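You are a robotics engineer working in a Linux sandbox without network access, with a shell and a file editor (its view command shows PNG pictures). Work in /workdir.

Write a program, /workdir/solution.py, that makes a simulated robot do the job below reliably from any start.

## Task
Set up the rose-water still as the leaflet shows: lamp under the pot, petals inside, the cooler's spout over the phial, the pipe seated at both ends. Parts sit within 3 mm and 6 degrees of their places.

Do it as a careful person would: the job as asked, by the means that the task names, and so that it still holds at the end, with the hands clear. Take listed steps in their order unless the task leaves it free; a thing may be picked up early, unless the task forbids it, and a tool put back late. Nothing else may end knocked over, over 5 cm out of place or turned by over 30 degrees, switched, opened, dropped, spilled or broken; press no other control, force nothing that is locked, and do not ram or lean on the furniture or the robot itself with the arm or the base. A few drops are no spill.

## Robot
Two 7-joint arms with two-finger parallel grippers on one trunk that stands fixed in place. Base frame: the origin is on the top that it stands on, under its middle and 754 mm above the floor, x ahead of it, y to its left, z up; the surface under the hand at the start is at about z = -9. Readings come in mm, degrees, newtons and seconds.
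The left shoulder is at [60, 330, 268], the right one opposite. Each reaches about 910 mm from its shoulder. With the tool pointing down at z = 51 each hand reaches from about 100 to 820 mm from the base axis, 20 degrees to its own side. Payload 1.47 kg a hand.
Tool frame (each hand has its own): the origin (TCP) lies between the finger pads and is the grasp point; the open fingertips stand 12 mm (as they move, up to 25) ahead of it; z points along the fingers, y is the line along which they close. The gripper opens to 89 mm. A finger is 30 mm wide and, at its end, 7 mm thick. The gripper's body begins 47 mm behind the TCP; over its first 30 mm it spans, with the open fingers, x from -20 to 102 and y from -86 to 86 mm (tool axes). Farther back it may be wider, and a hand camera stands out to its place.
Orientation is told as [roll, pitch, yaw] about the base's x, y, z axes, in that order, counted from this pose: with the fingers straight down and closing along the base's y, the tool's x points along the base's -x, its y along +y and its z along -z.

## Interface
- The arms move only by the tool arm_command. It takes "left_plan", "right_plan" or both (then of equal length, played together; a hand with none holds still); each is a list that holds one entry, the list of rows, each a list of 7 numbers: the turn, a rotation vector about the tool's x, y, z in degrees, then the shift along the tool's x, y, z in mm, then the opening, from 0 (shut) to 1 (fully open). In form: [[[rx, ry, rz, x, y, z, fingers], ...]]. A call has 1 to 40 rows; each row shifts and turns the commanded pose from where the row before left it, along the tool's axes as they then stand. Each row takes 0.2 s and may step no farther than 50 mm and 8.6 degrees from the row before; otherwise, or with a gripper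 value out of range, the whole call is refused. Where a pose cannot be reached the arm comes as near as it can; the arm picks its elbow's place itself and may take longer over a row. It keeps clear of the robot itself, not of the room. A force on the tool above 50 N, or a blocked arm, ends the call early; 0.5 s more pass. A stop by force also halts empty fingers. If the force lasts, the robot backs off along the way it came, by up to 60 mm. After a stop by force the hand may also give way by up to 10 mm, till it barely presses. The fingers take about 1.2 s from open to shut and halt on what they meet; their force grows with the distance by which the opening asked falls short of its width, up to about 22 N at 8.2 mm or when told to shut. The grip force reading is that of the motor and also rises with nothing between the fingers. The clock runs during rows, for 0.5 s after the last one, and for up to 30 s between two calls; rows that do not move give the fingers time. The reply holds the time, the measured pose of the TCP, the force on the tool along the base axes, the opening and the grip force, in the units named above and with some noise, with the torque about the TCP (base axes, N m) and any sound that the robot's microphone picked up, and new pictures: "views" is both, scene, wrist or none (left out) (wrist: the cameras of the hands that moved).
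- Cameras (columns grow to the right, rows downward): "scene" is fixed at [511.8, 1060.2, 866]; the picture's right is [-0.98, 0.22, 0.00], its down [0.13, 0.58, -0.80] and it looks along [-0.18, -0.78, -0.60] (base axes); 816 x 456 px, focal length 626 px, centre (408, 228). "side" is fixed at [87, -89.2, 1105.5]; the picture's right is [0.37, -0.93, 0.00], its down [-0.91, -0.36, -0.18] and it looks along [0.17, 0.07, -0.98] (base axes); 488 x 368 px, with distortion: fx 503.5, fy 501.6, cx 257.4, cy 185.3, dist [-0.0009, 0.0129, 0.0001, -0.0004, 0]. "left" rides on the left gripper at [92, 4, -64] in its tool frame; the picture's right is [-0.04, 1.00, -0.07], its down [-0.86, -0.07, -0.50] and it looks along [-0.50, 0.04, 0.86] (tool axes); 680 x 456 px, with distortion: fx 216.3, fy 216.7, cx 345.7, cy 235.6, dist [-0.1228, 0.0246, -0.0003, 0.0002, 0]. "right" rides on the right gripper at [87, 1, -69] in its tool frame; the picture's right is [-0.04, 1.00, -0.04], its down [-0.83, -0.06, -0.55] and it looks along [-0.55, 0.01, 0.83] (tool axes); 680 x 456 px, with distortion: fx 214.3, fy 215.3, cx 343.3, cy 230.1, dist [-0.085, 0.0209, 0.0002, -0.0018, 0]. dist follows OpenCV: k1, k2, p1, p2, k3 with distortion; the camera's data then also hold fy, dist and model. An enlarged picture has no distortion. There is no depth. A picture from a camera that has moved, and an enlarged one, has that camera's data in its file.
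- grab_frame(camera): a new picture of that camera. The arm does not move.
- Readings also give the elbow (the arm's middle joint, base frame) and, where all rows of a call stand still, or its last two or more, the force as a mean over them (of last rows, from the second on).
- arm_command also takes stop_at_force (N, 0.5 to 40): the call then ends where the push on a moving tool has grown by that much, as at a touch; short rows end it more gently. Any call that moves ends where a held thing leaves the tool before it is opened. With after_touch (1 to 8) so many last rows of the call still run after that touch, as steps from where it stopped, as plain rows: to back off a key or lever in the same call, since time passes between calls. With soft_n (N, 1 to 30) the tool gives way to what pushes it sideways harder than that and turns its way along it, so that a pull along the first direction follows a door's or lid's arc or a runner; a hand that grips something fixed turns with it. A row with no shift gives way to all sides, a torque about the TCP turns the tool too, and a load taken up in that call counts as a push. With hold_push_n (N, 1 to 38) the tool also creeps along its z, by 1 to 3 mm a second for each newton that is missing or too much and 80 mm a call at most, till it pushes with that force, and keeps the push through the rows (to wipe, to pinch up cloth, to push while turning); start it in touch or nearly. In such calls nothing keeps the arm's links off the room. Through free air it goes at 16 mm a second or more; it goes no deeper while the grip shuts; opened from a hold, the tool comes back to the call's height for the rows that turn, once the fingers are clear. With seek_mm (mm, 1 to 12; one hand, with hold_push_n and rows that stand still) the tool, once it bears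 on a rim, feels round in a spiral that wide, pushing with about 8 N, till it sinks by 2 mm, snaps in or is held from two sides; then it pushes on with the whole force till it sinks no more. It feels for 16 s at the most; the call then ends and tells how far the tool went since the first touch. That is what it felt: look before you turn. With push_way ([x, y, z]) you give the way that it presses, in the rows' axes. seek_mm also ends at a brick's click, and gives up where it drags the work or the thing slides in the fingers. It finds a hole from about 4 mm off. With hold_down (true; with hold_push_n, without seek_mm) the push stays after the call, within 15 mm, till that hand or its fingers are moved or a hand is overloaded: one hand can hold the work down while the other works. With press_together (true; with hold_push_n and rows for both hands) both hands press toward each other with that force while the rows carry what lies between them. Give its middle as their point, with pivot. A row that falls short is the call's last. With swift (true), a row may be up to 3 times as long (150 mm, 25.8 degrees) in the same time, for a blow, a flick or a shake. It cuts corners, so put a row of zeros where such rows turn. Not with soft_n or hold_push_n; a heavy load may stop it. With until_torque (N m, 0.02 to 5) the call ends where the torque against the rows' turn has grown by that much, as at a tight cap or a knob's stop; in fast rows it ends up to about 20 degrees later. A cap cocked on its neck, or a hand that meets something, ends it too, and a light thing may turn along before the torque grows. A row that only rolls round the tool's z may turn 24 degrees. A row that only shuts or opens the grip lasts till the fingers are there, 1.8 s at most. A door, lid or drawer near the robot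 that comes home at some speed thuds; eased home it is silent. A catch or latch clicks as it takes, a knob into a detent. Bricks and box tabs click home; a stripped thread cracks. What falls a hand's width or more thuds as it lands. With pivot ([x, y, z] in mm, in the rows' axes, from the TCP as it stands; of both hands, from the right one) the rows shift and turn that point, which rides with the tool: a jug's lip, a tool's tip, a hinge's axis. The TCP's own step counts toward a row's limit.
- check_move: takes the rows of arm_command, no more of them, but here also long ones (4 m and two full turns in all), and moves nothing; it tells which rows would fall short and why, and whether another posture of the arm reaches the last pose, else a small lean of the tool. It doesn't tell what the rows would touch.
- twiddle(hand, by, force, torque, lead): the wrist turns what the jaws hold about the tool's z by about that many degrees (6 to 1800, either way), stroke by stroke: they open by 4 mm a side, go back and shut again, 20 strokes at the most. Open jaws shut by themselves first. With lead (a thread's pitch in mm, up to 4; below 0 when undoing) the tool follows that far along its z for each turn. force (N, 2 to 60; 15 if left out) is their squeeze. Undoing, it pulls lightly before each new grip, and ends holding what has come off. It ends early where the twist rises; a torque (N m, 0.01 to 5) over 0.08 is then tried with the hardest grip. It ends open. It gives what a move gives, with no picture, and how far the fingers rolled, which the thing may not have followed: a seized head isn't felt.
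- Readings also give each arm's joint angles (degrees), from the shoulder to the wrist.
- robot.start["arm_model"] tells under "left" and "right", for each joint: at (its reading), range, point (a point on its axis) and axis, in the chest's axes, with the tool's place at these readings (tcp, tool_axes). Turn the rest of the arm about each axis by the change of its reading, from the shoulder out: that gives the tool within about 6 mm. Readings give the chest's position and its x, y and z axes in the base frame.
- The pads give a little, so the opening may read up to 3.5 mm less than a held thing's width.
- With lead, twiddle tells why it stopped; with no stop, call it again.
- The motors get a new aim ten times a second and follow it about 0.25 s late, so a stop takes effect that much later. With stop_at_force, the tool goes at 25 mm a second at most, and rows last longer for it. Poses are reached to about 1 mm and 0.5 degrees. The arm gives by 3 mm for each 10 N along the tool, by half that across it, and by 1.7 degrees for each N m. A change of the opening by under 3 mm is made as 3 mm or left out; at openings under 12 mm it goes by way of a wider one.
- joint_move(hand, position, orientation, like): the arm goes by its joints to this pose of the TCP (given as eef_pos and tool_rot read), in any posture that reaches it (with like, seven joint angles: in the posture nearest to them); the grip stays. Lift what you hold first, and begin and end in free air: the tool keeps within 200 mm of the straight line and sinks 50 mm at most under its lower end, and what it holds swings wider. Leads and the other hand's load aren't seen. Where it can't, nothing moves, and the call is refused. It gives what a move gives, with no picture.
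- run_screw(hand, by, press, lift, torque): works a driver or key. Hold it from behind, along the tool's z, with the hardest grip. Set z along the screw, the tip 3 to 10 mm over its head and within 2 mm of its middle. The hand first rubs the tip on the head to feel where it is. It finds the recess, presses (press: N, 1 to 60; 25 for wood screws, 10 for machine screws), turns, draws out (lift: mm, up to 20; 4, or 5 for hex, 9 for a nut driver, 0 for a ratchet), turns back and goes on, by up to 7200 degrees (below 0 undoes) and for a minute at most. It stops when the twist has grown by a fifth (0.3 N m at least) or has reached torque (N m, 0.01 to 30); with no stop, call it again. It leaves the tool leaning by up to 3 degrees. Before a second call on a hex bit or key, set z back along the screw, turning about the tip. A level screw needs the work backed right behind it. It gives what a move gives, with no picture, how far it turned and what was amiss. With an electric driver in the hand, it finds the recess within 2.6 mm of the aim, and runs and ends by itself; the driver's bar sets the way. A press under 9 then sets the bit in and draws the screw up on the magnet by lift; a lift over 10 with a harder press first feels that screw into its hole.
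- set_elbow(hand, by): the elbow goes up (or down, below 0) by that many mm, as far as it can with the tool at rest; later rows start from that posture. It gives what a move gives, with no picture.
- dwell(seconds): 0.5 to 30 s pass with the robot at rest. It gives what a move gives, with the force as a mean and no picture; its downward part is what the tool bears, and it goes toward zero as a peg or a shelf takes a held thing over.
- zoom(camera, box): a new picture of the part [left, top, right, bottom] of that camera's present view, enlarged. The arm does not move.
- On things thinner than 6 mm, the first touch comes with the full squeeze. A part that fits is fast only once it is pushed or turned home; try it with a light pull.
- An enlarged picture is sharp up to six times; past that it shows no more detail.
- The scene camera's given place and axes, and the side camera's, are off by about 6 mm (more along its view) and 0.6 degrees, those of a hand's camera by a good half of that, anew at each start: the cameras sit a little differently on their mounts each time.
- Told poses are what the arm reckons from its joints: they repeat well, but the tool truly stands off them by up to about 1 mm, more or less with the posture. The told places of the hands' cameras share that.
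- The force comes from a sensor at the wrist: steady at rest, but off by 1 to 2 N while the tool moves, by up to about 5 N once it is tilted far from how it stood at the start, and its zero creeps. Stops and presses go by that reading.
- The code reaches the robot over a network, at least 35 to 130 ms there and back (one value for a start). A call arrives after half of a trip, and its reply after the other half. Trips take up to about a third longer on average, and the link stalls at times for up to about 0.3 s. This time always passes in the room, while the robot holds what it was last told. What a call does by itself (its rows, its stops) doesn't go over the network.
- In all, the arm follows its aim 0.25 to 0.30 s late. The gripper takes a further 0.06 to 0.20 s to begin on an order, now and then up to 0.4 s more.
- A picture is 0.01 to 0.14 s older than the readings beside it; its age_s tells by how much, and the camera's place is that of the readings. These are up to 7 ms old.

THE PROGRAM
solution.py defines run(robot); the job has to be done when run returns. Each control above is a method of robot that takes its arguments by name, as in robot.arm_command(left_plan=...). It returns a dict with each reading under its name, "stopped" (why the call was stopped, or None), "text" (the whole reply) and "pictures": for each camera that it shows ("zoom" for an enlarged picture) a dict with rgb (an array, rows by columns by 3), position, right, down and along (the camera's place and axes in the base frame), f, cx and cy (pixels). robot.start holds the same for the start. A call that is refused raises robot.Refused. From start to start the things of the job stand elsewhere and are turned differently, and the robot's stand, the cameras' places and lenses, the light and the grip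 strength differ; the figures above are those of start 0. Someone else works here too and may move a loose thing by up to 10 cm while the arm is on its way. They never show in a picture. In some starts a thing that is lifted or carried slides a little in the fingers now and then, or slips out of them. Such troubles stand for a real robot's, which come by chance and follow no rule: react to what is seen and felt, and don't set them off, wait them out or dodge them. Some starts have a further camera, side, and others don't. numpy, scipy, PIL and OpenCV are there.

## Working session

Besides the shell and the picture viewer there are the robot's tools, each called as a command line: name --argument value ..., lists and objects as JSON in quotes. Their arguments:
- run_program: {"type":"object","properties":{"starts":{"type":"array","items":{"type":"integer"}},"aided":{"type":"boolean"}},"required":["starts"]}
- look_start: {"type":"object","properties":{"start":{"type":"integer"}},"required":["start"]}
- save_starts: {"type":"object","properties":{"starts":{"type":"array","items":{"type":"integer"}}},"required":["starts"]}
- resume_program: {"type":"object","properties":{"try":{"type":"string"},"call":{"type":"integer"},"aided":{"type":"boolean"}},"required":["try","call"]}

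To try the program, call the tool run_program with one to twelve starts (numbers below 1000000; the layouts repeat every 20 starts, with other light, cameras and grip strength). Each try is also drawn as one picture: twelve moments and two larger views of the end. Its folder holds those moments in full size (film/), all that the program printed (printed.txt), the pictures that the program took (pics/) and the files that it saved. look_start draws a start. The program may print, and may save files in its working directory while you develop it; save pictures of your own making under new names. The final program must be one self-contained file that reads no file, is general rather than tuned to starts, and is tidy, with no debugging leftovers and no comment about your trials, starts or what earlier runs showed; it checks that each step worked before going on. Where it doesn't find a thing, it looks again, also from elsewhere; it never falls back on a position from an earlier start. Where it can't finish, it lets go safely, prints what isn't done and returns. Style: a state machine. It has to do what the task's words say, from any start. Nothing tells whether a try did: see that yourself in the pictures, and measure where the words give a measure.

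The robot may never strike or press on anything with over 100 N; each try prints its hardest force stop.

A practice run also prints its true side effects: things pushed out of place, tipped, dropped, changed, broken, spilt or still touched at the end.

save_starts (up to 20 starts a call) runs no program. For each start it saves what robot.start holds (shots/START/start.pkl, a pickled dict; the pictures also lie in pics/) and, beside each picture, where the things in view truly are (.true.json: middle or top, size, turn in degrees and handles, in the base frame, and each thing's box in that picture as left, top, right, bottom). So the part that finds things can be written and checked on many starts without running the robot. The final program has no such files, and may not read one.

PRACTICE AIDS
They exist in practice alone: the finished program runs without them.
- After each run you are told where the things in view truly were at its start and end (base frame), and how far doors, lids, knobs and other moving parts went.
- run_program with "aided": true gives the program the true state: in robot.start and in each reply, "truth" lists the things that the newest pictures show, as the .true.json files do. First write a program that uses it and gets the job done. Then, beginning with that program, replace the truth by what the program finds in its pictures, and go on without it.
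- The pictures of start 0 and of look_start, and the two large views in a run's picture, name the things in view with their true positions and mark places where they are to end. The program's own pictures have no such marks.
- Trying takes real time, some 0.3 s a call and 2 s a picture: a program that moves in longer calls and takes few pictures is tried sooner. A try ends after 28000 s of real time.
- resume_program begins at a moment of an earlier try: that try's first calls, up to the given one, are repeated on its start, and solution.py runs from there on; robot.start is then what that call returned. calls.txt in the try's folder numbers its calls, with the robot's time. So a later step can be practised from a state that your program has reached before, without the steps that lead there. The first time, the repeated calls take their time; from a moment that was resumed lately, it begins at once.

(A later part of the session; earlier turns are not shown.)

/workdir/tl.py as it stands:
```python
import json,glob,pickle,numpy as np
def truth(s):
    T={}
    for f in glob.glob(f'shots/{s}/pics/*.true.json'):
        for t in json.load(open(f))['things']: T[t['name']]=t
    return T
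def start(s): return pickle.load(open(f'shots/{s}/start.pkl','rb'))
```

```bash
cd /workdir && cat src/f_arm.py; sed -n 324,400p src/h_job.py
```

```text
# ---------------------------------------------------------------- one arm

class Setback(Exception):
    """A step did not go as it should."""


def require(condition, problem):
    if not condition:
        raise Setback(problem)


class Arm:
    """Readings, kinematics, moves and camera of one arm."""

    def __init__(self, robot, name):
        self.robot, self.name = robot, name
        model = robot.start["arm_model"][name]
        self.shoulder = np.array(model["point"][1]) + robot.start["chest position"]
        self.side = np.sign(self.shoulder[1])
        self.signs = np.resize([-self.side, 1], 7)
        self.limits = np.array(model["range"], float)
        self.note(robot.start)
        self.opening = self.width
        picture = robot.start["pictures"][name]
        self.lens = View(picture, camera_pose(picture), self.tool, self.width)
        self.mount = self.told_mount = self.tool.inv @ self.lens.camera

    def note(self, reply, goal=None):
        """Takes in a reply. Rows count from the commanded pose, round which the measured one wanders."""
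        def reading(key):
            return np.array(reply[f"{self.name}_{key}"], float)

        turned = Rotation.from_euler("xyz", reading("tool_rot"), degrees=True).as_matrix()
        self.tool = self.commanded = Pose(turned @ FINGERS_DOWN, reading("eef_pos"))
        self.width = float(reading("width"))
        if goal and not reply["stopped"]:
            miss = goal.inv @ self.tool
            if norm(miss.t) < 3 and norm(turn_vector(miss.R)) < 1.5:
                self.commanded = goal @ Pose(turn(0.35 * turn_vector(miss.R)), 0.35 * miss.t)
        require("blocked" not in (reply["stopped"] or ""), "the arm has met something")
        return reply["stopped"]

    def skeleton(self, joints):
        """Elbow, start of the forearm and wrist at these joint angles."""
        q = np.moveaxis(joints * self.signs, -1, 0)
        upper = rz(q[0]) @ ry(q[1]) @ rz(q[2])
        elbow, fore = self.shoulder + upper @ UPPER_ARM, upper @ ry(q[3])
        return elbow, elbow + fore @ (FOREARM * X), elbow + fore @ FOREARM

    def postures(self, tool):
        """Joint angles that reach a tool pose, solved in closed form for each angle of the last joint."""
        j7 = np.tile(np.arange(-170, 171, 2.0), 2)
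        hand = tool.R @ rz(-j7 - 180)
        span = tool(-FLANGE_TO_TCP * Z) - hand @ WRIST - self.shoulder
        upper, fore = norm(UPPER_ARM), norm(FOREARM)
        in_hand = np.einsum("nij,ni->nj", hand, span)
        with np.errstate(invalid="ignore"):
            j4 = np.degrees(np.arccos((dot(span, span) - upper ** 2 - fore ** 2) / (2 * upper * fore))
                            + np.arcsin(UPPER_ARM[0] / upper) - np.arcsin(FOREARM[0] / fore))
            in_forearm = FOREARM + ry(-j4) @ UPPER_ARM
            bend = np.repeat([1, -1], len(j7) // 2) * np.arccos(in_forearm[:, 2] / norm(in_hand[:, ::2]))
        j6 = np.degrees(np.arctan2(-in_hand[:, 0], in_hand[:, 2]) + bend)
        j5 = heading(in_forearm.T) - heading(np.einsum("nij,nj->in", ry(j6), in_hand))
        root = hand @ ry(-j6) @ rz(-j5) @ ry(-j4)
        j1, j3 = heading(root[:, :, 2].T), wrap(180 - heading(root[:, 2].T))
        j2 = np.degrees(np.arccos(np.clip(root[:, 2, 2], -1, 1)))
        flip = np.abs(j3) > 90
        joints = np.c_[wrap(j1 + 180 * flip), j2 * (1 - 2 * flip), wrap(j3 + 180 * flip), j4, wrap(j5), wrap(j6), j7]
        return (joints * self.signs)[self.leeway(joints).min(-1) > 2]

    def leeway(self, joints):
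        return np.minimum(joints - self.limits[:, 0], self.limits[:, 1] - joints)

    def posture(self, tool):
        """The easiest elbow-up posture for a tool pose and its strain, or None and infinity."""
        joints = self.postures(tool)
        elbow, _, wrist = self.skeleton(joints)
        swivel = 90 - angle_between(np.cross(elbow - self.shoulder, wrist - self.shoulder), Z)
        strain = ((swivel / 15) ** 2 + ((joints[:, 2::2] / (60, 70, 130)) ** 2).sum(1)
                  + (np.maximum(0, self.shoulder[2] + 80 - elbow[:, 2]) / 30) ** 2
                  + (np.maximum(0, 12 - self.leeway(joints)) ** 2).sum(1) / 25)
        if not len(joints) or strain.min() > 6:
            return None, np.inf
        return joints[strain.argmin()], strain.min()

    def rows(self, poses, step, opening):
        rows, here = [], self.commanded
        for pose in poses:
            twist, shift = turn_vector(here.R.T @ pose.R), pose.t - here.t
            count = int(max(norm(shift) / step, norm(twist) / max(step / 5, 2))) + 1
            rows += [np.r_[twist / count, shift / count @ here.R @ turn(twist * k / count),
                           np.clip(opening / FULL_OPENING, 0, 1)].tolist() for k in range(count)]
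            here = pose
        return rows

    def follow(self, poses, step=35.0, **options):
        """Moves along straight lines through the poses; tells why it was stopped, if it was."""
        rows = self.rows(list(poses) + [poses[-1]], step, self.opening)
        for first in range(0, len(rows), 40):
            plan = {f"{self.name}_plan": [rows[first:first + 40]]}
            stopped = self.note(self.robot.arm_command(**plan, **options), poses[-1])
            if stopped:
                return stopped
        return None

    def move(self, poses, **options):
        stopped = self.follow(poses, **options)
        require(not stopped, f"the move was {stopped}")

    def is_at(self, tool):
        return norm(self.tool.t - tool.t) < 5

    def can_follow(self, poses):
        rows = self.rows(poses, 400.0, self.opening)
        try:
            return "fall short" not in self.robot.check_move(**{self.name + "_plan": [rows]})["text"]
        except self.robot.Refused:
            return False

    def swing(self, tool):
        """Goes to a pose by the joints, in its easiest posture; tells whether it got there."""
        joints, _ = self.posture(tool)
        if joints is None:
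            return False
        angles = Rotation.from_matrix(tool.R @ FINGERS_DOWN).as_euler("xyz", degrees=True)
        try:
            self.note(self.robot.joint_move(hand=self.name, position=tool.t.tolist(),
                                            orientation=angles.tolist(), like=joints.tolist()))
        except self.robot.Refused:
            return False
        self.note(self.robot.dwell(seconds=0.5))
        return self.is_at(tool)

    def set_opening(self, opening):
        self.opening = opening
        if abs(opening - self.width) > 1.5:
            self.follow([self.commanded] * 2)

    def look(self, points=None):
        """A picture, enlarged on the given points as far as the camera sees them."""
        size = self.lens.size
        low, high = np.zeros(2), size.astype(float)
        if points is not None:
            local = (self.tool @ self.mount).inv(points)
            slopes = np.clip(local[:, :2] / np.maximum(local[:, 2:], 1.0), -1.6, 1.6)
            pixels = np.clip(self.lens.pixels(np.c_[slopes, np.ones(len(slopes))]), low, high)
            half = size * np.clip((np.ptp(pixels, axis=0) / size).max() * 0.55 + 0.025, 1 / 12, 0.5)
            middle = np.clip((pixels.min(0) + pixels.max(0)) / 2, half, size - half)
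            low, high = middle - half, middle + half
        picture = self.robot.zoom(camera=self.name, box=[round(v) for v in (*low, *high)])["pictures"]["zoom"]
        tool = camera_pose(picture) @ self.told_mount.inv
        return View(picture, tool @ self.mount, tool, self.width)

    def aloft(self, outward):
        """A pose high over everything, turned so many degrees from straight ahead to the arm's own side."""
        away = rz(outward * self.side)
        return Pose(away @ rz(180) @ FINGERS_DOWN, self.shoulder + 400 * away @ X + 130 * Z)

    def viewpoint(self, target, offset, height, head_on=False):
        """The tool pose at that height whose camera, offset sideways, has the target ahead of the fingers."""
        azimuth = heading(offset if head_on else target + offset - self.shoulder)
        slant = np.degrees(np.arctan2(offset @ rz(azimuth) @ X, height + 85 - target[2]))
        R = rz(azimuth + 180) @ ry(15 - slant) @ FINGERS_DOWN
        return Pose(R, (target + offset - R @ self.mount.t) * (1, 1, 0) + height * Z)
        for way, distance in product(spokes(24), (330, 400)):
            tool = lookout.viewpoint(seat(20 * Z), way * distance, room.travel_height + 20, head_on=True)
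            crowding = np.exp((300 - norm(np.linspace(self.arm.shoulder, seat.t, 9) - tool.t).min()) / 60)
            end_on = 7 * (way @ seat.R[:, 0]) ** 2
            options.append((room.view_cost(lookout, tool) + end_on + crowding + self.whim(), tool))
        self.parked.discard(lookout)
        options.sort(key=lambda option: option[0])
        require(any(lookout.swing(tool) and self.arm.can_follow([goal]) for cost, tool in options if cost < np.inf),
                "the other hand gets no view")

    def lookout_view(self):
        """The other hand's view of the load in the holding hand's frame, lined up on the parts below."""
        carriers = [self.things[name] for name in self.kind.rests_on]
        view = self.other_arm.look(np.vstack([self.arm.tool(self.load.points)] + [c.points for c in carriers]))
        shifts, qualities = zip(*(match(c, [view], self.others(c.kind.name), (3, 3, 3), 10) for c in carriers))
        require(min(qualities) >= LIKELY, "the other hand does not make out the seat")
        return view.relative_to(self.arm.tool.shifted(np.mean(shifts, axis=0)[:3]))

    def look_at_load(self, over_seat=False):
        """Measures how the part sits in the hand, however far it has slid; tells whether that can be seen.

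        A load that is seen edge-on takes the other hand's view too, which is to be had only over the seat.
        """
        require(self.holding, "it has left the hand")
        if self.edge_on and not over_seat:
            return True
        kind, points = replace(self.kind, shape=self.kind.in_hand or self.kind.shape), self.load.points
        view = self.arm.look(self.arm.tool(points[points[:, 0] > 0] if self.edge_on else points))
        views = [view.relative_to(view.tool)] + ([self.lookout_view()] if self.edge_on else [])
        others = [Thing(thing.kind, view.tool.inv @ thing.pose) for thing in self.others()]
        best, best_quality = None, LIKELY
        for rank, (sag, spread, reach) in enumerate(SLIDES):
            slid = Thing(kind, self.load.pose.shifted(-sag * Z @ view.tool.R), (tip_reach(view.width) - 8) * Z)
            if self.edge_on:
                spread = (spread[0], 0.3, spread[2], max(spread[3], 1.5), spread[4], 0.3, 0.008)
            if rank < 2 or best_quality < 0.7:
                load, quality = refine(slid, views, others, spread, reach)
                if quality > best_quality + 0.03:
                    best, best_quality = load, quality
        self.load = best or self.load
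        return best is not None

    def look_at_seat(self, radius=115):
        points = np.vstack([self.things[name].points for name in self.kind.rests_on])
        return self.arm.look(points[norm(points - self.seat_of(self.name).t) < radius])

    def free_spots(self, view):
        """Bare, even places for the part in turn, the handiest first."""
        thing = self.things[self.name]
        spots = grid((200, -480), (WORK_DEPTH - 40, 480), 15) + (self.table + BOARD_THICKNESS / 2) * Z
        space = cKDTree(self.room(self.name).things[:, :2]).query(spots[:, :2])[0] - thing.radius
        disc = spots[:, None] + np.vstack([r * spokes(24) for r in np.linspace(8, 40, 4)])
        unevenness = sum(np.ptp(c[view.lookup(disc)], axis=1) for c in view.colours[:2])
        cost = (0.5 * norm(spots - thing.middle) + 0.6 * norm(spots - self.seat_of(self.name).t)
                - 2 * np.minimum(space, 70) - 0.5 * spots[:, 0] + 500 * unevenness)
        usable = (space > 20) & (unevenness < 0.25) & view.shows(disc.reshape(-1, 3)).reshape(len(spots), -1).all(1)
        chosen = []
        for spot in spots[usable][np.argsort(cost[usable])]:
            if len(chosen) < 4 and all(norm(spot - other) > 70 for other in chosen):
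                chosen.append(spot)
        return chosen

    def open_ways(self):
        """The directions in which the part in turn can slide without shoving a board or leaving the table."""
        thing = self.things[self.name]
        sole = thing.points[thing.points[:, 2] < self.table + 0.6 * BOARD_THICKNESS]
        bare = table_top(self.views_of(thing.points, margin=500), self.table)
        free = cKDTree(np.vstack([bare, thing.points])[:, :2])
        return [way for way in spokes(16) if (free.query((sole + PUSH_STROKE * way)[:, :2])[0] < 18).all()]

    def plans(self):
        """Goals, arms, grasps and widths: first those that serve the seat, then those that lead somewhere handier."""
        thing, room, seat = self.things[self.name], self.room(self.name), self.seat_of(self.name)
        handy = (place for place in self.resting_places if room.picks(self.arms, Thing(self.kind, place), seat))
        offered = set()

        def rating(pick):
```

```bash
cd /workdir && cat build.sh; echo ----; cat dev.py; echo ----; cat w/mkres.py; echo ---; cat res.py; echo ---; cat sub.py; echo; sed -n 200,260p runs/057_start486775/calls.txt | tr '\n' ';'
```

```text
#!/bin/bash
cd /workdir; if [ "$1" = final ]; then cat src/*.py > solution.py; else cat src/*.py dev.py $1 > solution.py; fi; python3 -c "import solution" && wc -l solution.py
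----


# ======== development tracing
import pickle as _pk, time as _tm, traceback as _tb
np.set_printoptions(precision=2,suppress=True,linewidth=200)
_L=[]; _n=[0]; _depth=[0]; _F=[]
def _log(*a): _L.append(' '.join(map(str,a)))
_print=print
def print(*a): _log('PRINT',*a)
def _vd(v): return (dict(rgb=v.rgb,f=v.focal[0],fy=v.focal[1],cx=v.centre[0]+.5,cy=v.centre[1]+.5),(v.camera.R,v.camera.t),(v.tool.R,v.tool.t),v.width)
def _td(t): return t and (t.kind.name,t.pose.R,t.pose.t,float(t.kind.shape.skin[:,2].max()))
_match=match
def match(thing,views,others,spread,reach,load=None,**k):
    x,q=_match(thing,views,others,spread,reach,load,**k)
    if not _depth[0]:
        new=Thing(thing.kind,nudged(thing,x))
        _log(f'  fit#{len(_F)}',thing.kind.name,len(views),f'q {q:.2f}','dx',x[:6],x[6:] if len(x)>7 else '','at',new.pose.t,f'tilt {new.pose.tilt:.1f}','' if thing.kind.round else f'yaw {heading(new.pose.R[:,0]):.1f}')
        _F.append((_td(thing),_td(new),[_vd(v) for v in views],[_td(o) for o in others],_td(load),spread,reach,q))
    return x,q
_search=search
def search(kind,stances,views,others,*a,**k):
    _depth[0]+=1; t=_tm.time()
    try: th,sc=_search(kind,stances,views,others,*a,**k)
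    finally: _depth[0]-=1
    _log(f'  search#{len(_F)}',kind.name,len(stances),f'{sc:.2f}',th and (th.middle,round(float(th.pose.tilt),1),round(float(heading(th.pose.R[:,0])))),f'{_tm.time()-t:.1f}s')
    _F.append((_td(Thing(kind,Pose())),_td(th),[_vd(v) for v in views],[_td(o) for o in others],None,None,0,sc))
    return th,sc
_fm=fit_mount
def fit_mount(m,v):
    r=_fm(m,v); _log('  mount',r[0].t-m.t,turn_vector(r[0].R@m.R.T),round(r[1],2)); return r
_note=Arm.note
def _nt(s,reply,goal=None):
    s.joints=np.array(reply[s.name+'_joint angles']); s.force=np.array(reply[s.name+'_force']); return _note(s,reply,goal)
Arm.note=_nt
_follow=Arm.follow
def _f(s,poses,*a,**k):
    r=_follow(s,poses,*a,**k)
    _log('  follow',s.name[0],len(poses),'->',s.tool.t,"err",s.tool.t-poses[-1].t,f'{norm(turn_vector(s.tool.R.T@poses[-1].R)):.1f}d w {s.width} F',s.force,(r or '')[:90]); return r
Arm.follow=_f
_swing=Arm.swing
def _s(s,t):
    r=_swing(s,t); _log('  swing',s.name[0],t.t.round(),'' if r else ('FAILED',s.posture(t)[0]),s.joints.round()); return r
Arm.swing=_s
_cf=Arm.can_follow
def _c(s,p):
    r=_cf(s,p)
    if not r: _log('  cannot follow',len(p),p[-1].t,_last[0][:300])
    return r
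Arm.can_follow=_c
_last=['']; _clock=[0]
class _Spy:
    def __init__(s,r): s._r=r; s.start=r.start; s.Refused=r.Refused
    def __getattr__(s,n):
        def call(**k):
            try: o=getattr(s._r,n)(**k)
            except s.Refused as e: _log('  REFUSED',n,str(e)[:200]); raise
            _last[0]=o.get('text',''); _clock[0]=o.get('clock',_clock[0])
            for key in o:
                if 'sound' in key or 'heard' in key: _log('  SOUND',o[key])
            _truth(o)
            return o
        return call
_T={}
_N=dict(stand='still stand',lamp='spirit lamp',phial='blue phial',pot='copper still pot',basket='petal basket',dome='onion dome',cooler='coil cooler',pipe='swan-neck pipe')
_TL={}
def _truth(o):
    tr=o.get('truth')
    if not tr: return
    for t in (tr['things'] if isinstance(tr,dict) else tr):
        if not all(k in t for k in ('tilt','yaw','size','centre')): continue
        p=_TL.get(t['name']); _T[t['name']]=t
        held=_J and _J[0].load is not None and _N[_J[0].name]==t['name']
        if not held and (p is None or norm(np.subtract(p['centre'],t['centre']))>2.5 or abs(p['tilt']-t['tilt'])>2):
            if p: _log('  TRUTH',t['name'],p['centre'],'->',t['centre'],'yaw',t['yaw'],'tilt',t['tilt'],'size',t['size'])
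            _TL[t['name']]=t
def _verdict():
    if 'still stand' not in _T: return
    st=_T['still stand']; s=max(st['size'])/300; yaw=st['yaw']
    if 'stand' in _J[0].things:
        y=heading(_J[0].things['stand'].pose.R[:,0])
        if abs(wrap(y-yaw))<1: yaw=y
    o='VERDICT'; ok=True
    for n,(x,z) in dict(lamp=(-85,37.5),phial=(112,50.5),pot=(-85,112.5),basket=(-85,151.5),dome=(-85,186),cooler=(68.5,147.3),pipe=(-17.5,228)).items():
        t=_T.get(_N[n])
        if not t: o+=f' {n}:?'; continue
        d=rz(-yaw)@(np.subtract(t['centre'],st['centre']))-np.array([x,0,z-48])*s
        a=max(t['tilt'],abs(wrap(t['yaw']-yaw)) if n in('cooler','pipe') else 0)
        o+=f' {n}:{norm(d):.1f}/{a:.0f}'; ok&=norm(d)<3 and a<6
    _log(o,'OK' if ok else 'BAD',f't={_clock[0]}')
_J=[]
_ow=Job.open_ways
def _o(s):
    r=_ow(s); _log('  open ways',[round(heading(w)) for w in r]); return r
Job.open_ways=_o
_seated=Job.seated
def _se(s,n,**k):
    r=_seated(s,n,**k)
    if all(c in s.things for c in s.kinds[n].rests_on):
        off=s.seat_of(n).inv@s.things[n].pose; m=s.kinds[n].shape.skin[:,2].max()/2*Z
        if norm(off.t)<60: _log('  seated',n,r,off(m)-m,f'tilt {off.tilt:.1f}','' if s.kinds[n].round else turn_vector(off.R))
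    return r
Job.seated=_se
for _k in [k for k in vars(Job) if k.startswith('do_')]:
    def _w(s,_o=getattr(Job,_k),_k=_k):
        _log(f'== {_k[3:].upper()} {s.name} t={_clock[0]} real={_tm.time()-_T0:.0f}'); return _o(s)
    setattr(Job,_k,_w)
_T0=_tm.time()
def run(robot):
    try:
        if 'left' not in robot.start.get('pictures',{}): robot.start['pictures']={n:robot.grab_frame(camera=n)['pictures'][n] for n in ('left','right')}
        _truth(robot.start); spy=_Spy(robot); _J.append(Job(spy)); _J[0].run()
        if _T: spy.grab_frame(camera='scene'); _verdict()
    except Exception: _log('CRASH',_tb.format_exc()); _print('CRASH')
    finally:
        open('log.txt','w').write('\n'.join(_L)+'\n'); _pk.dump(_F,open('fits.pkl','wb'))
----
import sys; sys.path.insert(0,'.')
from tl import truth
T=truth(int(sys.argv[1])); s=max(T['still stand']['size'])/300; z=T['still stand']['centre'][2]-48*s
open('res.py','w').write(f'''

# ======== practice only: resume with the first parts already seated
_init=Job.__init__
def _in(s,r):
    _init(s,r); s.placed=set(LEAFLET_ORDER[:{sys.argv[2]}]); s.table={z}
    s.kinds={{n:k.scaled({s/.95*.997}) for n,k in s.kinds.items()}}
Job.__init__=_in
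''')
---


# ======== practice only: resume with the first parts already seated
_init=Job.__init__
def _in(s,r):
    _init(s,r); s.placed=set(LEAFLET_ORDER[:3]); s.table=-6.719999999999999
    s.kinds={n:k.scaled(1.0214877192982457) for n,k in s.kinds.items()}
Job.__init__=_in
---
def sub(f,a,b):
    f='/workdir/'+f if '/' in f or f=='dev.py' else __import__('glob').glob(f'/workdir/src/*_{f}.py')[0]
    s=open(f).read(); assert s.count(a)==1,(f,a,s.count(a)); open(f,'w').write(s.replace(a,b))

200 325.3 s zoom;201 327.5 s joint_move;202 328.5 s dwell;203 328.6 s zoom;204 331.0 s joint_move;205 332.1 s dwell;206 332.2 s zoom;207 335.0 s joint_move;208 336.1 s dwell;209 337.8 s joint_move;210 338.9 s dwell;211 338.9 s zoom;212 339.1 s zoom;213 368.7 s joint_move;214 369.8 s dwell;215 373.0 s joint_move;216 374.1 s dwell;217 374.2 s zoom;218 376.2 s joint_move;219 377.3 s dwell;220 377.4 s zoom;221 381.6 s joint_move;222 382.6 s dwell;223 382.7 s check_move;224 384.8 s arm_command;225 384.8 s check_move;226 384.9 s check_move;227 387.4 s arm_command;228 393.3 s joint_move;229 394.4 s dwell;230 394.4 s check_move;231 396.3 s arm_command;232 396.3 s check_move;233 398.0 s arm_command;234 401.8 s arm_command;235 403.2 s arm_command;236 403.3 s check_move;237 405.8 s arm_command;238 409.6 s joint_move;239 410.7 s dwell;240 410.8 s zoom;241 412.3 s joint_move;242 413.4 s dwell;243 413.5 s zoom;244 415.2 s joint_move;245 416.3 s dwell;246 416.4 s zoom;247 418.4 s joint_move;248 419.5 s dwell;249 419.6 s zoom;250 419.7 s zoom;251 436.6 s joint_move;252 437.7 s dwell;253 437.8 s zoom;254 439.8 s joint_move;255 440.9 s dwell;256 441.0 s zoom;257 445.0 s joint_move;258 446.1 s dwell;259 446.2 s check_move;260 448.2 s arm_command;
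```

```bash
cd /workdir && cat src/c_parts.py; cat drop.py; ls w
```

```text
# ---------------------------------------------------------------- the still's parts at nominal size

TRIPOD, PEDESTAL, PHIAL_RING = -85 * X, 50 * X, 112 * X
PIPE_HIGH_TIP, PIPE_LOW_TIP = np.array([-67.5, 0, 14.2]), np.array([67.5, 0, 0.0])


def socket_profile(foot, top):
    return [(9.05, foot, 0.6), (9.05, top, 0.7), (7, top, 0.4), (5.55, top - 1.65, 1), (5.55, foot + 1, 0),
            (0, foot + 1, 0)]


def stand_shape():
    shape = Shape(2.5).slab(299.4, 135.4, 17.2)
    shape.lathe([(45, 66.4, 0), (47.9, 66.4, 0.3), (47.9, 72.2, 0.3), (42.9, 72.2, 0.1), (40, 69.2, 0.3),
                 (40, 66.4, 0.3), (45, 66.4, 0)], TRIPOD)
    for out in rz([-30, 90, 210]) @ X:
        shape.tube([TRIPOD + 56.7 * out + 17.2 * Z, TRIPOD + 45.8 * out + 66.4 * Z], 2.8, weight=0.6)
    shape.lathe([(28, 0, 0), (27, 0, 0.5), (27, 6.8, 0.3), (25.3, 6.8, 0.3), (25.3, 0, 0.5), (0, 0, 0)],
                TRIPOD + 17.2 * Z, weight=0.7)
    shape.lathe([(22, 0, 0), (22, 6, 0.5), (10.8, 12.9, 0.3), (10.8, 65, 0), (32.8, 65, 0), (32.8, 71, 0.3),
                 (31, 71, 0)], PEDESTAL + 17.2 * Z, weight=0.4)
    shape.lathe([(32, 0, 0), (31, 0, 0.4), (31, 7.6, 1), (30, 7.6, 0), (28.6, 6, 1), (28.6, 0, 0.4), (0, 0, 0)],
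                PEDESTAL + 88.2 * Z)
    return shape.lathe([(24, 0, 0), (23.2, 0, 0.2), (23.2, 8, 1), (22.2, 8, 0), (21, 6.4, 1), (21, 0, 0.3), (0, 0, 0)],
                       PHIAL_RING + 17.2 * Z)


def lamp_shape():
    return Shape(1.2).lathe([(0, 0, 0), (23.9, 0, 1), (24, 13.45, 0.6), (19, 17.5, 0), (9, 19.5, 0.3),
                             (9, 34.6, 0.8), (3, 34.6, 0.6), (3, 38.6, 0.3), (0, 38.6, 0)])


def phial_shape():
    return Shape(1.2).lathe([(0, 0, 0), (19.8, 0, 0.5), (20, 1.5, 0), (20, 41.4, 0.5), (9.85, 52.3, 0.3),
                             (9.85, 62.1, 0), (11.05, 64.6, 0.6), (7.85, 64.6, 0.8), (7.85, 47, 0), (0, 47, 0)])


def pot_shape():
    return Shape(2.0).lathe([(0, 0, 0), (27, 0, 0.1), (50.15, 16.65, 0), (56.1, 36.9, 0), (50.3, 54.3, 0),
                             (29.25, 71.3, 0.4), (29.25, 101.4, 0), (29.85, 103.6, 0.6), (27.4, 103.6, 1),
                             (26.5, 73, 0), (0, 73, 0)])


def basket_shape():
    return Shape(1.2).lathe([(0, 0, 0), (18.5, 0, 0.5), (20.05, 1.5, 0), (20.05, 21.7, 0.3), (25.1, 21.7, 0.5),
                             (25.1, 24.7, 0.5), (3, 24.7, 0), (3, 49.8, 0), (6.5, 52.9, 0), (6.5, 63.9, 0),
                             (5, 66, 0.4), (0, 66, 0)])


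def dome_shape():
    return Shape(1.3).lathe([(0, 0, 0), (24, 0, 0.5), (25.6, 1.6, 0), (25.6, 11.8, 0.3), (29.7, 11.8, 0.5),
                             (29.7, 14.9, 0.6), (26.3, 14.9, 0.2), (29.35, 28.4, 0), (25.1, 39.8, 0),
                             (12.2, 50.7, 0.3)] + socket_profile(54.1, 68.2))


def spout_shape():
    return Shape(1.6).tube([(28, 0, 18.1), (56.4, 0, 16.8), (61, 0, 13.6), (62.2, 0, 9.9), (62.2, 0, 1)], 2.8, 1.5)


def cooler_shape():
    shape = spout_shape().lathe([(0, 0, 0), (28, 0, 0.5), (28, 90.9, 0), (29, 94.4, 0.5), (24.8, 94.4, 1),
                                 (24.8, 63, 0), (0, 63, 0)])
    return shape.lathe([(0, 103.4, 0)] + socket_profile(103.4, 117.6))


def pipe_shape(tip_weight):
    shape = Shape(1.5).tube([(-67.5, 0, 35.8), (-67.5, 0, 51.4), (-66.2, 0, 58.4), (-61.1, 0, 63.2),
                             (-55.2, 0, 64.8), (55.3, 0, 53.2), (61.2, 0, 50.6), (66.3, 0, 44.1),
                             (67.5, 0, 37.3), (67.5, 0, 21.4)], 4.3)
    for tip in (PIPE_HIGH_TIP, PIPE_LOW_TIP):
        shape.lathe([(0, 0, 0), (4.8, 0, 0.5), (4.8, 15, 0)], tip, weight=tip_weight)
        shape.lathe([(4.8, 15, 0), (4.8, 21.5, 1), (0, 21.5, 0)], tip, weight=max(tip_weight, 1))
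    return shape


def holder_shape():
    """The two posts in which the pipe stands at first."""
    shape = Shape(2.0)
    for tip in (PIPE_HIGH_TIP, PIPE_LOW_TIP):
        shape.lathe([(11.5, -tip[2], 0), (11.5, 15, 0), (0, 15, 0)], tip)
    return shape


def ramp(value, zero, one):
    return np.clip((value - zero) / (one - zero), 0, 1)


def dark_wood(red, _, light):
    return ramp(light, 165, 105) * (0.4 + 0.6 * ramp(red, 0.05, 0.25))


def brass(red, yellow, _):
    return ramp(yellow - 0.7 * red, 0.0, 0.45)


def copper(red, yellow, _):
    return ramp(red, 0.2, 0.6) * ramp(yellow, -0.15, 0.05)


def blue_glass(red, yellow, _):
    return ramp(red + yellow, -0.05, -0.4)


def petals_and_steel(red, yellow, _):
    return np.maximum(ramp(red - 2 * yellow, 0, 0.4), 0.45 * ramp(np.abs(yellow - 0.05), 0.45, 0.25))


class Grip(NamedTuple):
    """A place on a part to take it by."""
    height: float
    reach: float              # how far the pads may reach below it
    width: float
    aside: float = 0.0


@dataclass
class Kind:
    """What a part looks like, how it is held and where it belongs."""
    name: str
    shape: Shape
    tint: Callable            # how well a colour fits, from its redness, yellowness and lightness
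    seat: tuple = (0, 0, 0)   # its foot in the stand's axes
    entry: float = 0.0        # how deep it sinks into its seat
    grips: tuple = ()         # the best first
    lying: tuple = ()         # rotations in which it can rest besides upright
    halfway: tuple = ()       # tilts at which it can be set down on its way back to upright
    rests_on: tuple = ("stand",)
    covered_by: str = ""
    push: float = 5.0         # the force with which it is set into its seat
    askew: float = 4.0        # by how many degrees it may be off when seated
    round: bool = True
    flat: bool = False
    spout: Shape = None
    in_hand: Shape = None     # its shape with the weight on the ends that go into the seat

    def scaled(self, scale):
        return replace(self, shape=self.shape.scaled(scale), seat=np.multiply(self.seat, scale),
                       entry=self.entry * scale, grips=[Grip(*np.multiply(grip, scale)) for grip in self.grips],
                       spout=self.spout and self.spout.scaled(scale),
                       in_hand=self.in_hand and self.in_hand.scaled(scale))


def still_kinds():
    return [
        Kind("stand", stand_shape(), dark_wood, rests_on=(), round=False),
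        Kind("holder", holder_shape(), dark_wood, rests_on=(), round=False),
        Kind("lamp", lamp_shape(), brass, seat=TRIPOD + 18.8 * Z, entry=6, covered_by="pot",
             grips=[Grip(27.5, 6.5, 18), Grip(7, 12, 48)], lying=ry([125, 90]), halfway=(45, 90)),
        Kind("phial", phial_shape(), blue_glass, seat=PHIAL_RING + 19 * Z, entry=7, covered_by="cooler",
             grips=[Grip(30, 13, 40), Grip(58.5, 5, 21)], lying=ry([90])),
        Kind("pot", pot_shape(), copper, seat=TRIPOD + 60.5 * Z, entry=12, covered_by="pipe",
             grips=[Grip(90, 14, 59)], lying=ry([36, 73, 112]), halfway=(36, 73), push=3.0, askew=1.8),
        Kind("basket", basket_shape(), petals_and_steel, seat=TRIPOD + 118.8 * Z, entry=45.4, covered_by="dome",
             grips=[Grip(59, 8, 13), Grip(23.2, 23, 50.2)], lying=ry([76, 115]), halfway=(30, 72), rests_on=("pot",)),
        Kind("dome", dome_shape(), copper, seat=TRIPOD + 152.5 * Z, entry=11.8, covered_by="pipe",
             grips=[Grip(61.5, 6.5, 18), Grip(28.4, 15, 59)], lying=ry([90, 110, 122]), halfway=(30, 88),
             rests_on=("pot",)),
        Kind("cooler", cooler_shape(), copper, seat=PEDESTAL + 89 * Z, entry=7.6, covered_by="pipe",
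             grips=[Grip(80, 16, 57), Grip(110.5, 7, 18)], lying=ry(90) @ rz([70, 180, -70]),
             askew=3.0, round=False, spout=spout_shape()),
        Kind("pipe", pipe_shape(0.3), copper, seat=(TRIPOD + PEDESTAL) / 2 + 194.4 * Z, entry=12,
             grips=[Grip(59, 13, 8.6), Grip(43, 14, 8.6, -67.5), Grip(29, 14, 8.6, 67.5)], lying=rx([90, -90]),
             rests_on=("dome", "cooler"), round=False, flat=True, in_hand=pipe_shape(2)),
    ]


# ======== practice only: let go of parts in mid-carry, to exercise the recovery
_DROP=set('lamp phial pot basket dome cooler pipe'.split()); _rng=[]
_co=Job.carry_over
def _drop(s,tool,**k):
    if s.name in _DROP and s.seat_tries:
        if not _rng: _rng.append(np.random.default_rng(int(abs(s.things['stand'].pose.t[:2]).sum()*100)))
        r=_rng[0]; arm=s.arm
        route=next((x for x in s.room().routes(arm,s.load,tool) if arm.can_follow(x)),None)
        if route:
            _DROP.discard(s.name); pts=cKDTree(s.room().things[:,:2])
            ok=[i for i,p in enumerate(route) if pts.query(p(s.load.points)[:,:2])[0].min()>25] or [0]
            if r.random()<.3: ok=list(range(len(route)))[len(route)//2:]
            arm.move(route[:r.choice(ok)+1],step=30)
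            a=r.uniform(0,360); mid=arm.tool(s.load.middle)
            p=arm.tool.turned(turn(rz(a)@X*r.uniform(0,12 if s.name=='pot' else 30)),mid).shifted(8*Z)
            if arm.can_follow([p]) and headroom(hand_boxes(FULL_OPENING),p,s.room().points,8)>0: arm.move([p])
            _log('  DROP',s.name,mid)
            arm.set_opening(min(arm.width+35,89)); arm.follow([arm.tool.shifted(50*Z)]); arm.set_opening(0)
            raise Setback('DROPPED')
    return _co(s,tool,**k)
Job.carry_over=_drop
a.png
b908429.png
base.py
base2.py
cal.pkl
cal10.pkl
cal12.pkl
cal15.pkl
cal17.pkl
cal19.pkl
cal20.pkl
cal33.pkl
cal43.pkl
cal46.pkl
cal5.pkl
cal54.pkl
cal56.pkl
cams.py
col.py
collect.py
e037.txt
e045.txt
e046.txt
e054.txt
ends.py
ends027.txt
ends029.txt
ends037.png
errs.py
fb.txt
fd.txt
final_v1.py
final_v2.py
final_v3.py
final_v4.py
final_v5.py
fing.py
fix10.py
fix2.py
fix3.py
fix4.py
fix5.py
fix6.py
fix7.py
fix8.py
fix9.py
full.py
l302.txt
last.py
last_045.png
last_046.png
last_057.png
leans.py
lint.py
m.png
m2.png
margin.py
margin2.py
mast.py
mkres.py
o1
o1.txt
o2
o2.txt
pecks.py
pipeviews.pkl
probe.py
rv.py
sc0.png
sc1.png
sc2.png
sc3.png
sc4.png
seats.py
sheet.png
sheet.py
showfit.py
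sp.py
src_before_tidy
src_v2
src_v3
src_v3pre
src_v4
src_v5
t1.py
t38.py
t39.py
t40.py
t406.py
t41.py
tcal.py
tclose.py
tf_basket.txt
tf_dome.txt
tfall.py
tfind.py
tidy1.py
tload.py
tload2.py
tload3.py
tlook.py
tp.py
tpipe.py
tplan.py
troute.py
tslide.py
tstand.py
tstand.txt
tswing.py
v1.py
v2.py
vstat.py
```

```bash
cd /workdir && ./build.sh
```

```text
2000 solution.py
```

resume_program --try "057_start486775" --call 90 --aided true

```text
start 486775: the program ran to its end; ended at 1152 s after 515 calls; force stops 0; side effects: none; picture: runs/058_start486775/film.png
truly, at the start (base frame, mm): still stand middle [277.0, 94.0, 40.0], turned -14.0 degrees; spirit lamp middle [201.0, 363.0, 22.0], turned -128.0 degrees; blue phial middle [188.0, -422.0, 26.0], turned -176.0 degrees; copper still pot middle [388.0, 444.0, 53.0], turned -61.0 degrees; petal basket middle [244.0, 268.0, 35.0], turned 88.0 degrees; onion dome middle [297.0, 332.0, 36.0], turned 144.0 degrees; coil cooler middle [302.0, -186.0, 59.0], turned 84.0 degrees; swan-neck pipe middle [414.0, -261.0, 37.0], turned -85.0 degrees; still leaflet middle [570.0, 34.0, 126.0], turned -88.0 degrees; pipe board middle [329.0, -268.0, 13.0], turned -85.0 degrees; pot board middle [301.0, 340.0, -1.0], turned -87.0 degrees
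truly, at the end (base frame, mm): still stand middle [277.0, 94.0, 40.0], turned -14.0 degrees; spirit lamp middle [149.0, 322.0, 20.0], turned -144.0 degrees; blue phial middle [188.0, -422.0, 26.0], turned -176.0 degrees; copper still pot middle [388.0, 444.0, 53.0], turned -61.0 degrees; petal basket middle [245.0, 268.0, 35.0], turned 95.0 degrees; onion dome middle [297.0, 332.0, 36.0], turned 144.0 degrees; coil cooler middle [302.0, -186.0, 59.0], turned 84.0 degrees; swan-neck pipe middle [414.0, -261.0, 37.0], turned -85.0 degrees
```

```bash
cd /workdir && grep -v -E "^  (fit|search|swing)" runs/058_start486775/log.txt | cut -c1-330 | head -120; grep -E "fit#.* lamp" runs/058_start486775/log.txt | head -5
```

```text
== PREPARE stand t=0 real=138
  follow l 2 -> [142.1  79.9 250. ] err [0.2 0.3 0. ] 0.0d w 7.9 F [ 0.1 -0.1  0.1] 
  follow l 2 -> [321.3 104.2 360.2] err [ 0.   0.  -0.1] 0.0d w 30.0 F [0.1 0.  0.3] 
  follow l 2 -> [311.3 224.  360.3] err [0. 0. 0.] 0.0d w 60.0 F [ 0.  -0.1  0.2] 
  follow l 2 -> [307.6 333.8 360.1] err [ 0.   0.  -0.1] 0.0d w 88.8 F [-0.3  0.   0.1] 
  mount [ 0.24 -1.6   5.26] [ 0.22  0.22 -0.19] 0.9
  follow r 2 -> [ 330.8 -104.9  359.9] err [ 0.   0.  -0.1] 0.0d w 30.0 F [0.5 0.3 0. ] 
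  follow r 2 -> [ 319.5 -227.2  360. ] err [ 0.   0.  -0.1] 0.0d w 60.0 F [0.4 0.6 0.2] 
  follow r 2 -> [ 313.8 -340.9  359.7] err [ 0.   0.  -0.1] 0.0d w 88.8 F [0.5 0.3 0.5] 
  mount [ 0.06 -3.32  0.71] [-0.25  0.07  0.19] 0.92
== SURVEY stand t=191.0 real=179
== CHOOSE stand t=266.0 real=286
== LOCATE lamp t=266.0 real=286
== APPROACH lamp t=279.0 real=300
== PUSH_FREE lamp t=279.0 real=329
  open ways [101, 146, 169, -169, -146, -124, -101, -79]
  follow l 2 -> [184.2 422.9  69.3] err [ 0.33 -0.54 -0.28] 0.3d w 88.8 F [0.1 0.  0.7] 
  cannot follow 2 [167.47 303.44  22.71] left hand would fall short: row 1, 2 (row 1: the arm would meet the robot's body; short by 32.0 mm and 0.0 degrees; another posture of the arm reaches the last pose)
  follow l 2 -> [184.  422.9 245.8] err [-0.2   0.   -0.41] 0.1d w 88.8 F [ 0.1 -0.2  0. ] 
  follow l 2 -> [204.6 351.8  87.8] err [-0.05 -0.89 -0.82] 0.2d w 88.8 F [ 0.  -0.1  0.4] 
  cannot follow 2 [155.76 285.95  28.13] left hand would fall short: row 1, 2 (row 1: the arm would meet the robot's body; short by 49.0 mm and 0.0 degrees; no clear posture reaches the last pose from here)
  follow l 2 -> [203.9 352.2 243.6] err [-0.7   0.4  -0.19] 0.1d w 88.8 F [-0.1 -0.2  0.2] 
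  follow l 2 -> [204.2 352.7  88.8] err [-0.45  0.01  0.18] 0.0d w 88.8 F [ 0.  -0.3  0.8] 
  cannot follow 2 [155.76 285.95  28.13] left hand would fall short: row 1, 2 (row 1: the arm would meet the robot's body; short by 49.0 mm and 0.0 degrees; no clear posture reaches the last pose from here)
  follow l 2 -> [204.3 352.5 244.3] err [ 0.1  -0.2   0.51] 0.1d w 88.8 F [ 0.1 -0.2  0.3] 
  follow l 2 -> [197.8 387.9  87.9] err [ 0.18 -0.12 -0.72] 0.1d w 88.8 F [-0.2  0.   0.3] 
  cannot follow 2 [153.95 295.05  28.13] left hand would fall short: row 1, 2 (row 1: the arm would meet the robot's body; short by 42.0 mm and 0.0 degrees; no clear posture reaches the last pose from here)
  follow l 2 -> [197.4 388.  243.7] err [-0.4   0.1  -0.09] 0.1d w 88.8 F [-0.2  0.1  0.4] 
  follow l 2 -> [168.6 400.6  89.1] err [-0.06 -0.08  0.48] 0.1d w 88.8 F [0.1 0.  0.4] 
  cannot follow 2 [163.89 298.08  28.13] left hand would fall short: row 1, 2 (row 1: the arm would meet the robot's body; short by 61.0 mm and 0.0 degrees; another posture of the arm reaches the last pose)
  follow l 2 -> [168.3 401.4 243.9] err [-0.3   0.8   0.11] 0.1d w 88.8 F [ 0.4  0.2 -0.2] 
  follow l 2 -> [197.2 255.7  88.1] err [-0.37  0.34 -0.52] 0.2d w 88.8 F [ 0.1 -0.2  0.3] 
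  cannot follow 2 [153.89 348.32  28.13] left hand would fall short: row 1, 2 (row 1: the arm would meet the robot's body; short by 28.0 mm and 0.0 degrees; no clear posture reaches the last pose from here)
  follow l 2 -> [196.7 256.  244.7] err [-0.5   0.3   0.91] 0.4d w 88.8 F [-0.1 -0.3  0.5] 
  REFUSED joint_move it found no way there; nothing moved
  REFUSED joint_move it found no way there; nothing moved
  REFUSED joint_move it found no way there; nothing moved
  REFUSED joint_move it found no way there; nothing moved
  REFUSED joint_move it found no way there; nothing moved
  REFUSED joint_move it found no way there; nothing moved
  cannot follow 2 [197.57 255.36  88.62] right hand would fall short: row 1, 2 (row 1: the arm would meet the other arm; short by 94.0 mm and 0.0 degrees; another posture of the arm reaches the last pose)
PRINT lamp: no hand can take it or push it where it is
== RECOVER lamp t=388.0 real=428
  follow r 2 -> [184.1 196.6 243.3] err [0. 0. 0.] 0.0d w 88.8 F [ 0.3  0.  -0.7] 
== INSPECT lamp t=389.3 real=430
== CHOOSE lamp t=398.2 real=439
== LOCATE lamp t=398.2 real=439
== APPROACH lamp t=410.5 real=453
== PUSH_FREE lamp t=410.5 real=483
  open ways [101, 124, 146, 169, -169, -146, -124, -101, -79]
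  follow l 2 -> [183.3 423.5  69. ] err [-0.6   0.04 -0.46] 0.0d w 88.8 F [ 0.  -0.2  0.4] 
  cannot follow 2 [167.5  303.46  22.59] left hand would fall short: row 1, 2 (row 1: the arm would meet the robot's body; short by 32.0 mm and 0.0 degrees; another posture of the arm reaches the last pose)
  follow l 2 -> [183.3 424.3 246.3] err [0.   0.8  0.19] 0.1d w 88.8 F [ 0.3 -0.6 -0.1] 
  follow l 2 -> [205.  352.6  88.5] err [ 0.32 -0.1  -0.  ] 0.1d w 88.8 F [-0.1 -0.3  0.7] 
  cannot follow 2 [155.79 285.95  28.01] left hand would fall short: row 1, 2 (row 1: the arm would meet the robot's body; short by 48.0 mm and 0.0 degrees; no clear posture reaches the last pose from here)
  follow l 2 -> [205.  352.9 244.3] err [0.   0.3  0.51] 0.4d w 88.8 F [-0.2  0.   0.2] 
  follow l 2 -> [205.  352.4  88. ] err [ 0.32 -0.3  -0.5 ] 0.3d w 88.8 F [ 0.1 -0.2  0.6] 
  cannot follow 2 [155.79 285.95  28.01] left hand would fall short: row 1, 2 (row 1: the arm would meet the robot's body; short by 48.0 mm and 0.0 degrees; no clear posture reaches the last pose from here)
  follow l 2 -> [204.5 351.9 243.6] err [-0.5  -0.5  -0.19] 0.2d w 88.8 F [ 0.3 -0.2  0.4] 
  follow l 2 -> [168.4 399.8  88.6] err [-0.29 -0.89  0.1 ] 0.2d w 88.8 F [ 0.  -0.3  0.3] 
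  cannot follow 2 [163.92 298.09  28.01] left hand would fall short: row 1, 2 (row 1: the arm would meet the robot's body; short by 61.0 mm and 0.0 degrees; another posture of the arm reaches the last pose)
  follow l 2 -> [168.3 399.4 244.3] err [-0.1  -0.4   0.51] 0.1d w 88.8 F [-0.1  0.1 -0.2] 
  follow l 2 -> [197.2 388.4  89. ] err [-0.46  0.38  0.5 ] 0.3d w 88.8 F [-0.2 -0.2  0. ] 
  cannot follow 2 [153.98 295.06  28.01] left hand would fall short: row 1, 2 (row 1: the arm would meet the robot's body; short by 42.0 mm and 0.0 degrees; no clear posture reaches the last pose from here)
  follow l 2 -> [196.5 388.8 244.4] err [-0.7   0.4   0.61] 0.1d w 88.8 F [ 0.  -0.4 -0.1] 
  REFUSED joint_move it found no way there; nothing moved
  REFUSED joint_move it found no way there; nothing moved
  REFUSED joint_move it found no way there; nothing moved
  REFUSED joint_move it found no way there; nothing moved
PRINT lamp: no hand can take it or push it where it is
== RECOVER lamp t=500.2 real=567
  follow r 2 -> [ 435.6 -193.5  398. ] err [0. 0. 0.] 0.0d w 88.8 F [-0.5  0.5 -0.2] 
== INSPECT lamp t=501.5 real=568
== CHOOSE lamp t=508.3 real=576
== LOCATE lamp t=508.3 real=576
== APPROACH lamp t=519.5 real=588
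== PUSH_FREE lamp t=519.5 real=604
  open ways [101, 124, 146, 169, -169, -146, -124, -101, -79]
  follow l 2 -> [184.3 425.4  68.8] err [-0.38  0.42 -0.75] 0.1d w 88.8 F [ 0.2 -0.3  0.1] 
  cannot follow 2 [168.27 304.97  22.68] left hand would fall short: row 1, 2 (row 1: the arm would meet the robot's body; short by 30.0 mm and 0.0 degrees; another posture of the arm reaches the last pose)
  follow l 2 -> [183.9 425.4 246. ] err [-0.4   0.   -0.07] 0.0d w 88.8 F [ 0.2 -0.1  0.3] 
  follow l 2 -> [198.6 389.6  89.1] err [0.17 0.01 0.5 ] 0.2d w 88.8 F [ 0.1 -0.3  0.3] 
  cannot follow 2 [154.75 296.62  28.09] left hand would fall short: row 1, 2 (row 1: the arm would meet the robot's body; short by 39.0 mm and 0.0 degrees; no clear posture reaches the last pose from here)
  follow l 2 -> [197.8 390.4 244.2] err [-0.8   0.8   0.41] 0.1d w 88.8 F [ 0.6 -0.3  0.3] 
  follow l 2 -> [169.6 402.3  88.5] err [ 0.14  0.09 -0.1 ] 0.4d w 88.8 F [ 0.3 -0.2  0.4] 
  cannot follow 2 [164.69 299.61  28.09] left hand would fall short: row 1, 2 (row 1: the arm would meet the robot's body; short by 60.0 mm and 0.0 degrees; another posture of the arm reaches the last pose)
PRINT lamp: no hand can take it or push it where it is
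== RECOVER lamp t=567.2 real=648
  follow l 2 -> [169.6 402.4  88.7] err [0.09 0.16 0.14] 0.3d w 88.8 F [ 0.1 -0.3  0.6] 
  follow l 2 -> [169.8 403.  244.1] err [0.2  0.6  0.31] 0.1d w 88.8 F [-0.2  0.3 -0.1] 
== INSPECT lamp t=570.7 real=651
== CHOOSE lamp t=577.6 real=659
== LOCATE lamp t=577.6 real=659
== APPROACH lamp t=583.8 real=667
== PUSH_FREE lamp t=583.8 real=686
  open ways [101, 124, 146, 169, -169, -146, -124, -101, -79]
  follow l 2 -> [184.3 423.8  69.3] err [ 0.26  0.27 -0.32] 0.1d w 88.8 F [-0.1  0.3  0.4] 
  cannot follow 2 [167.65 303.54  22.77] left hand would fall short: row 1, 2 (row 1: the arm would meet the robot's body; short by 32.0 mm and 0.0 degrees; another posture of the arm reaches the last pose)
  follow l 2 -> [184.2 423.1 245.5] err [-0.1  -0.7  -0.61] 0.1d w 88.8 F [ 0.3 -0.1  0.1] 
  follow l 2 -> [204.2 352.5  88.4] err [-0.62 -0.28 -0.27] 0.1d w 88.8 F [-0.4  0.   0.6] 
  cannot follow 2 [155.94 286.03  28.18] left hand would fall short: row 1, 2 (row 1: the arm would meet the robot's body; short by 48.0 mm and 0.0 degrees; no clear posture reaches the last pose from here)
  follow l 2 -> [204.1 352.4 244.2] err [-0.1  -0.1   0.41] 0.2d w 88.8 F [-0.2 -0.5  0.1] 
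  follow l 2 -> [205.1 352.8  88.5] err [ 0.28  0.02 -0.17] 0.2d w 88.8 F [-0.1 -0.2 -0.1] 
  cannot follow 2 [155.94 286.03  28.18] left hand would fall short: row 1, 2 (row 1: the arm would meet the robot's body; short by 48.0 mm and 0.0 degrees; no clear posture reaches the last pose from here)
  follow l 2 -> [204.9 352.8 243.9] err [-0.2   0.    0.11] 0.2d w 88.8 F [-0.1 -0.3 -0.1] 
  follow l 2 -> [198.1 387.6  88.8] err [ 0.3  -0.49  0.13] 0.1d w 88.8 F [ 0.3 -0.5  0.6] 
  cannot follow 2 [154.13 295.13  28.18] left hand would fall short: row 1, 2 (row 1: the arm would meet the robot's body; short by 41.0 mm and 0.0 degrees; no clear posture reaches the last pose from here)
  follow l 2 -> [197.7 387.4 244.3] err [-0.4  -0.2   0.51] 0.1d w 88.8 F [-0.1 -0.5  0.3] 
  follow l 2 -> [168.6 400.9  89. ] err [-0.23  0.13  0.33] 0.1d w 88.8 F [ 0.2  0.  -0.1] 
  cannot follow 2 [164.07 298.17  28.18] left hand would fall short: row 1, 2 (row 1: the arm would meet the robot's body; short by 61.0 mm and 0.0 degrees; another posture of the arm reaches the last pose)
  follow l 2 -> [168.6 401.5 244.1] err [0.   0.6  0.31] 0.1d w 88.8 F [ 0.3 -0.2 -0.1] 
  REFUSED joint_move it found no way there; nothing moved
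  REFUSED joint_move it found no way there; nothing moved
  REFUSED joint_move it found no way there; nothing moved
  REFUSED joint_move it found no way there; nothing moved
  follow l 2 -> [197.4 255.7  88.6] err [-0.34  0.25 -0.07] 0.1d w 88.8 F [-0.1  0.1  0.1] 
  cannot follow 2 [154.07 348.41  28.18] left hand would fall short: row 1, 2 (row 1: the arm would meet the robot's body; short by 28.0 mm and 0.0 degrees; no clear posture reaches the last pose from here)
  follow l 2 -> [197.2 256.  243.8] err [-0.2   0.3   0.01] 0.1d w 88.8 F [-0.2  0.   0.1] 
  REFUSED joint_move it found no way there; nothing moved
  REFUSED joint_move it found no way there; nothing moved
  fit#9 lamp 2 q 0.89 dx [ 0.26 -0.91  0.86  0.19 -1.63  0.16] [ 0.   -0.17 -1.14  0.1 ] at [152.94 321.76   2.84] tilt 18.2 
  fit#11 lamp 2 q 0.90 dx [-0.36 -0.04  0.05 -0.03  0.01  0.08] [ 0.   -0.28 -1.36  0.12] at [152.57 321.72   2.88] tilt 18.1 
  fit#13 lamp 1 q 0.58 dx [0.3  0.94 0.68 0.94 0.19 0.23]  at [152.83 322.9    3.56] tilt 18.0 
  fit#17 lamp 2 q 0.91 dx [ 0.03  0.02 -0.11 -0.05 -0.03  0.05] [ 0.   -0.56 -1.12  0.11] at [152.61 321.73   2.77] tilt 18.2 
  fit#19 lamp 1 q 0.61 dx [0.03 0.67 0.18 0.43 0.55 0.1 ]  at [152.5  322.5    2.94] tilt 17.6 
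```

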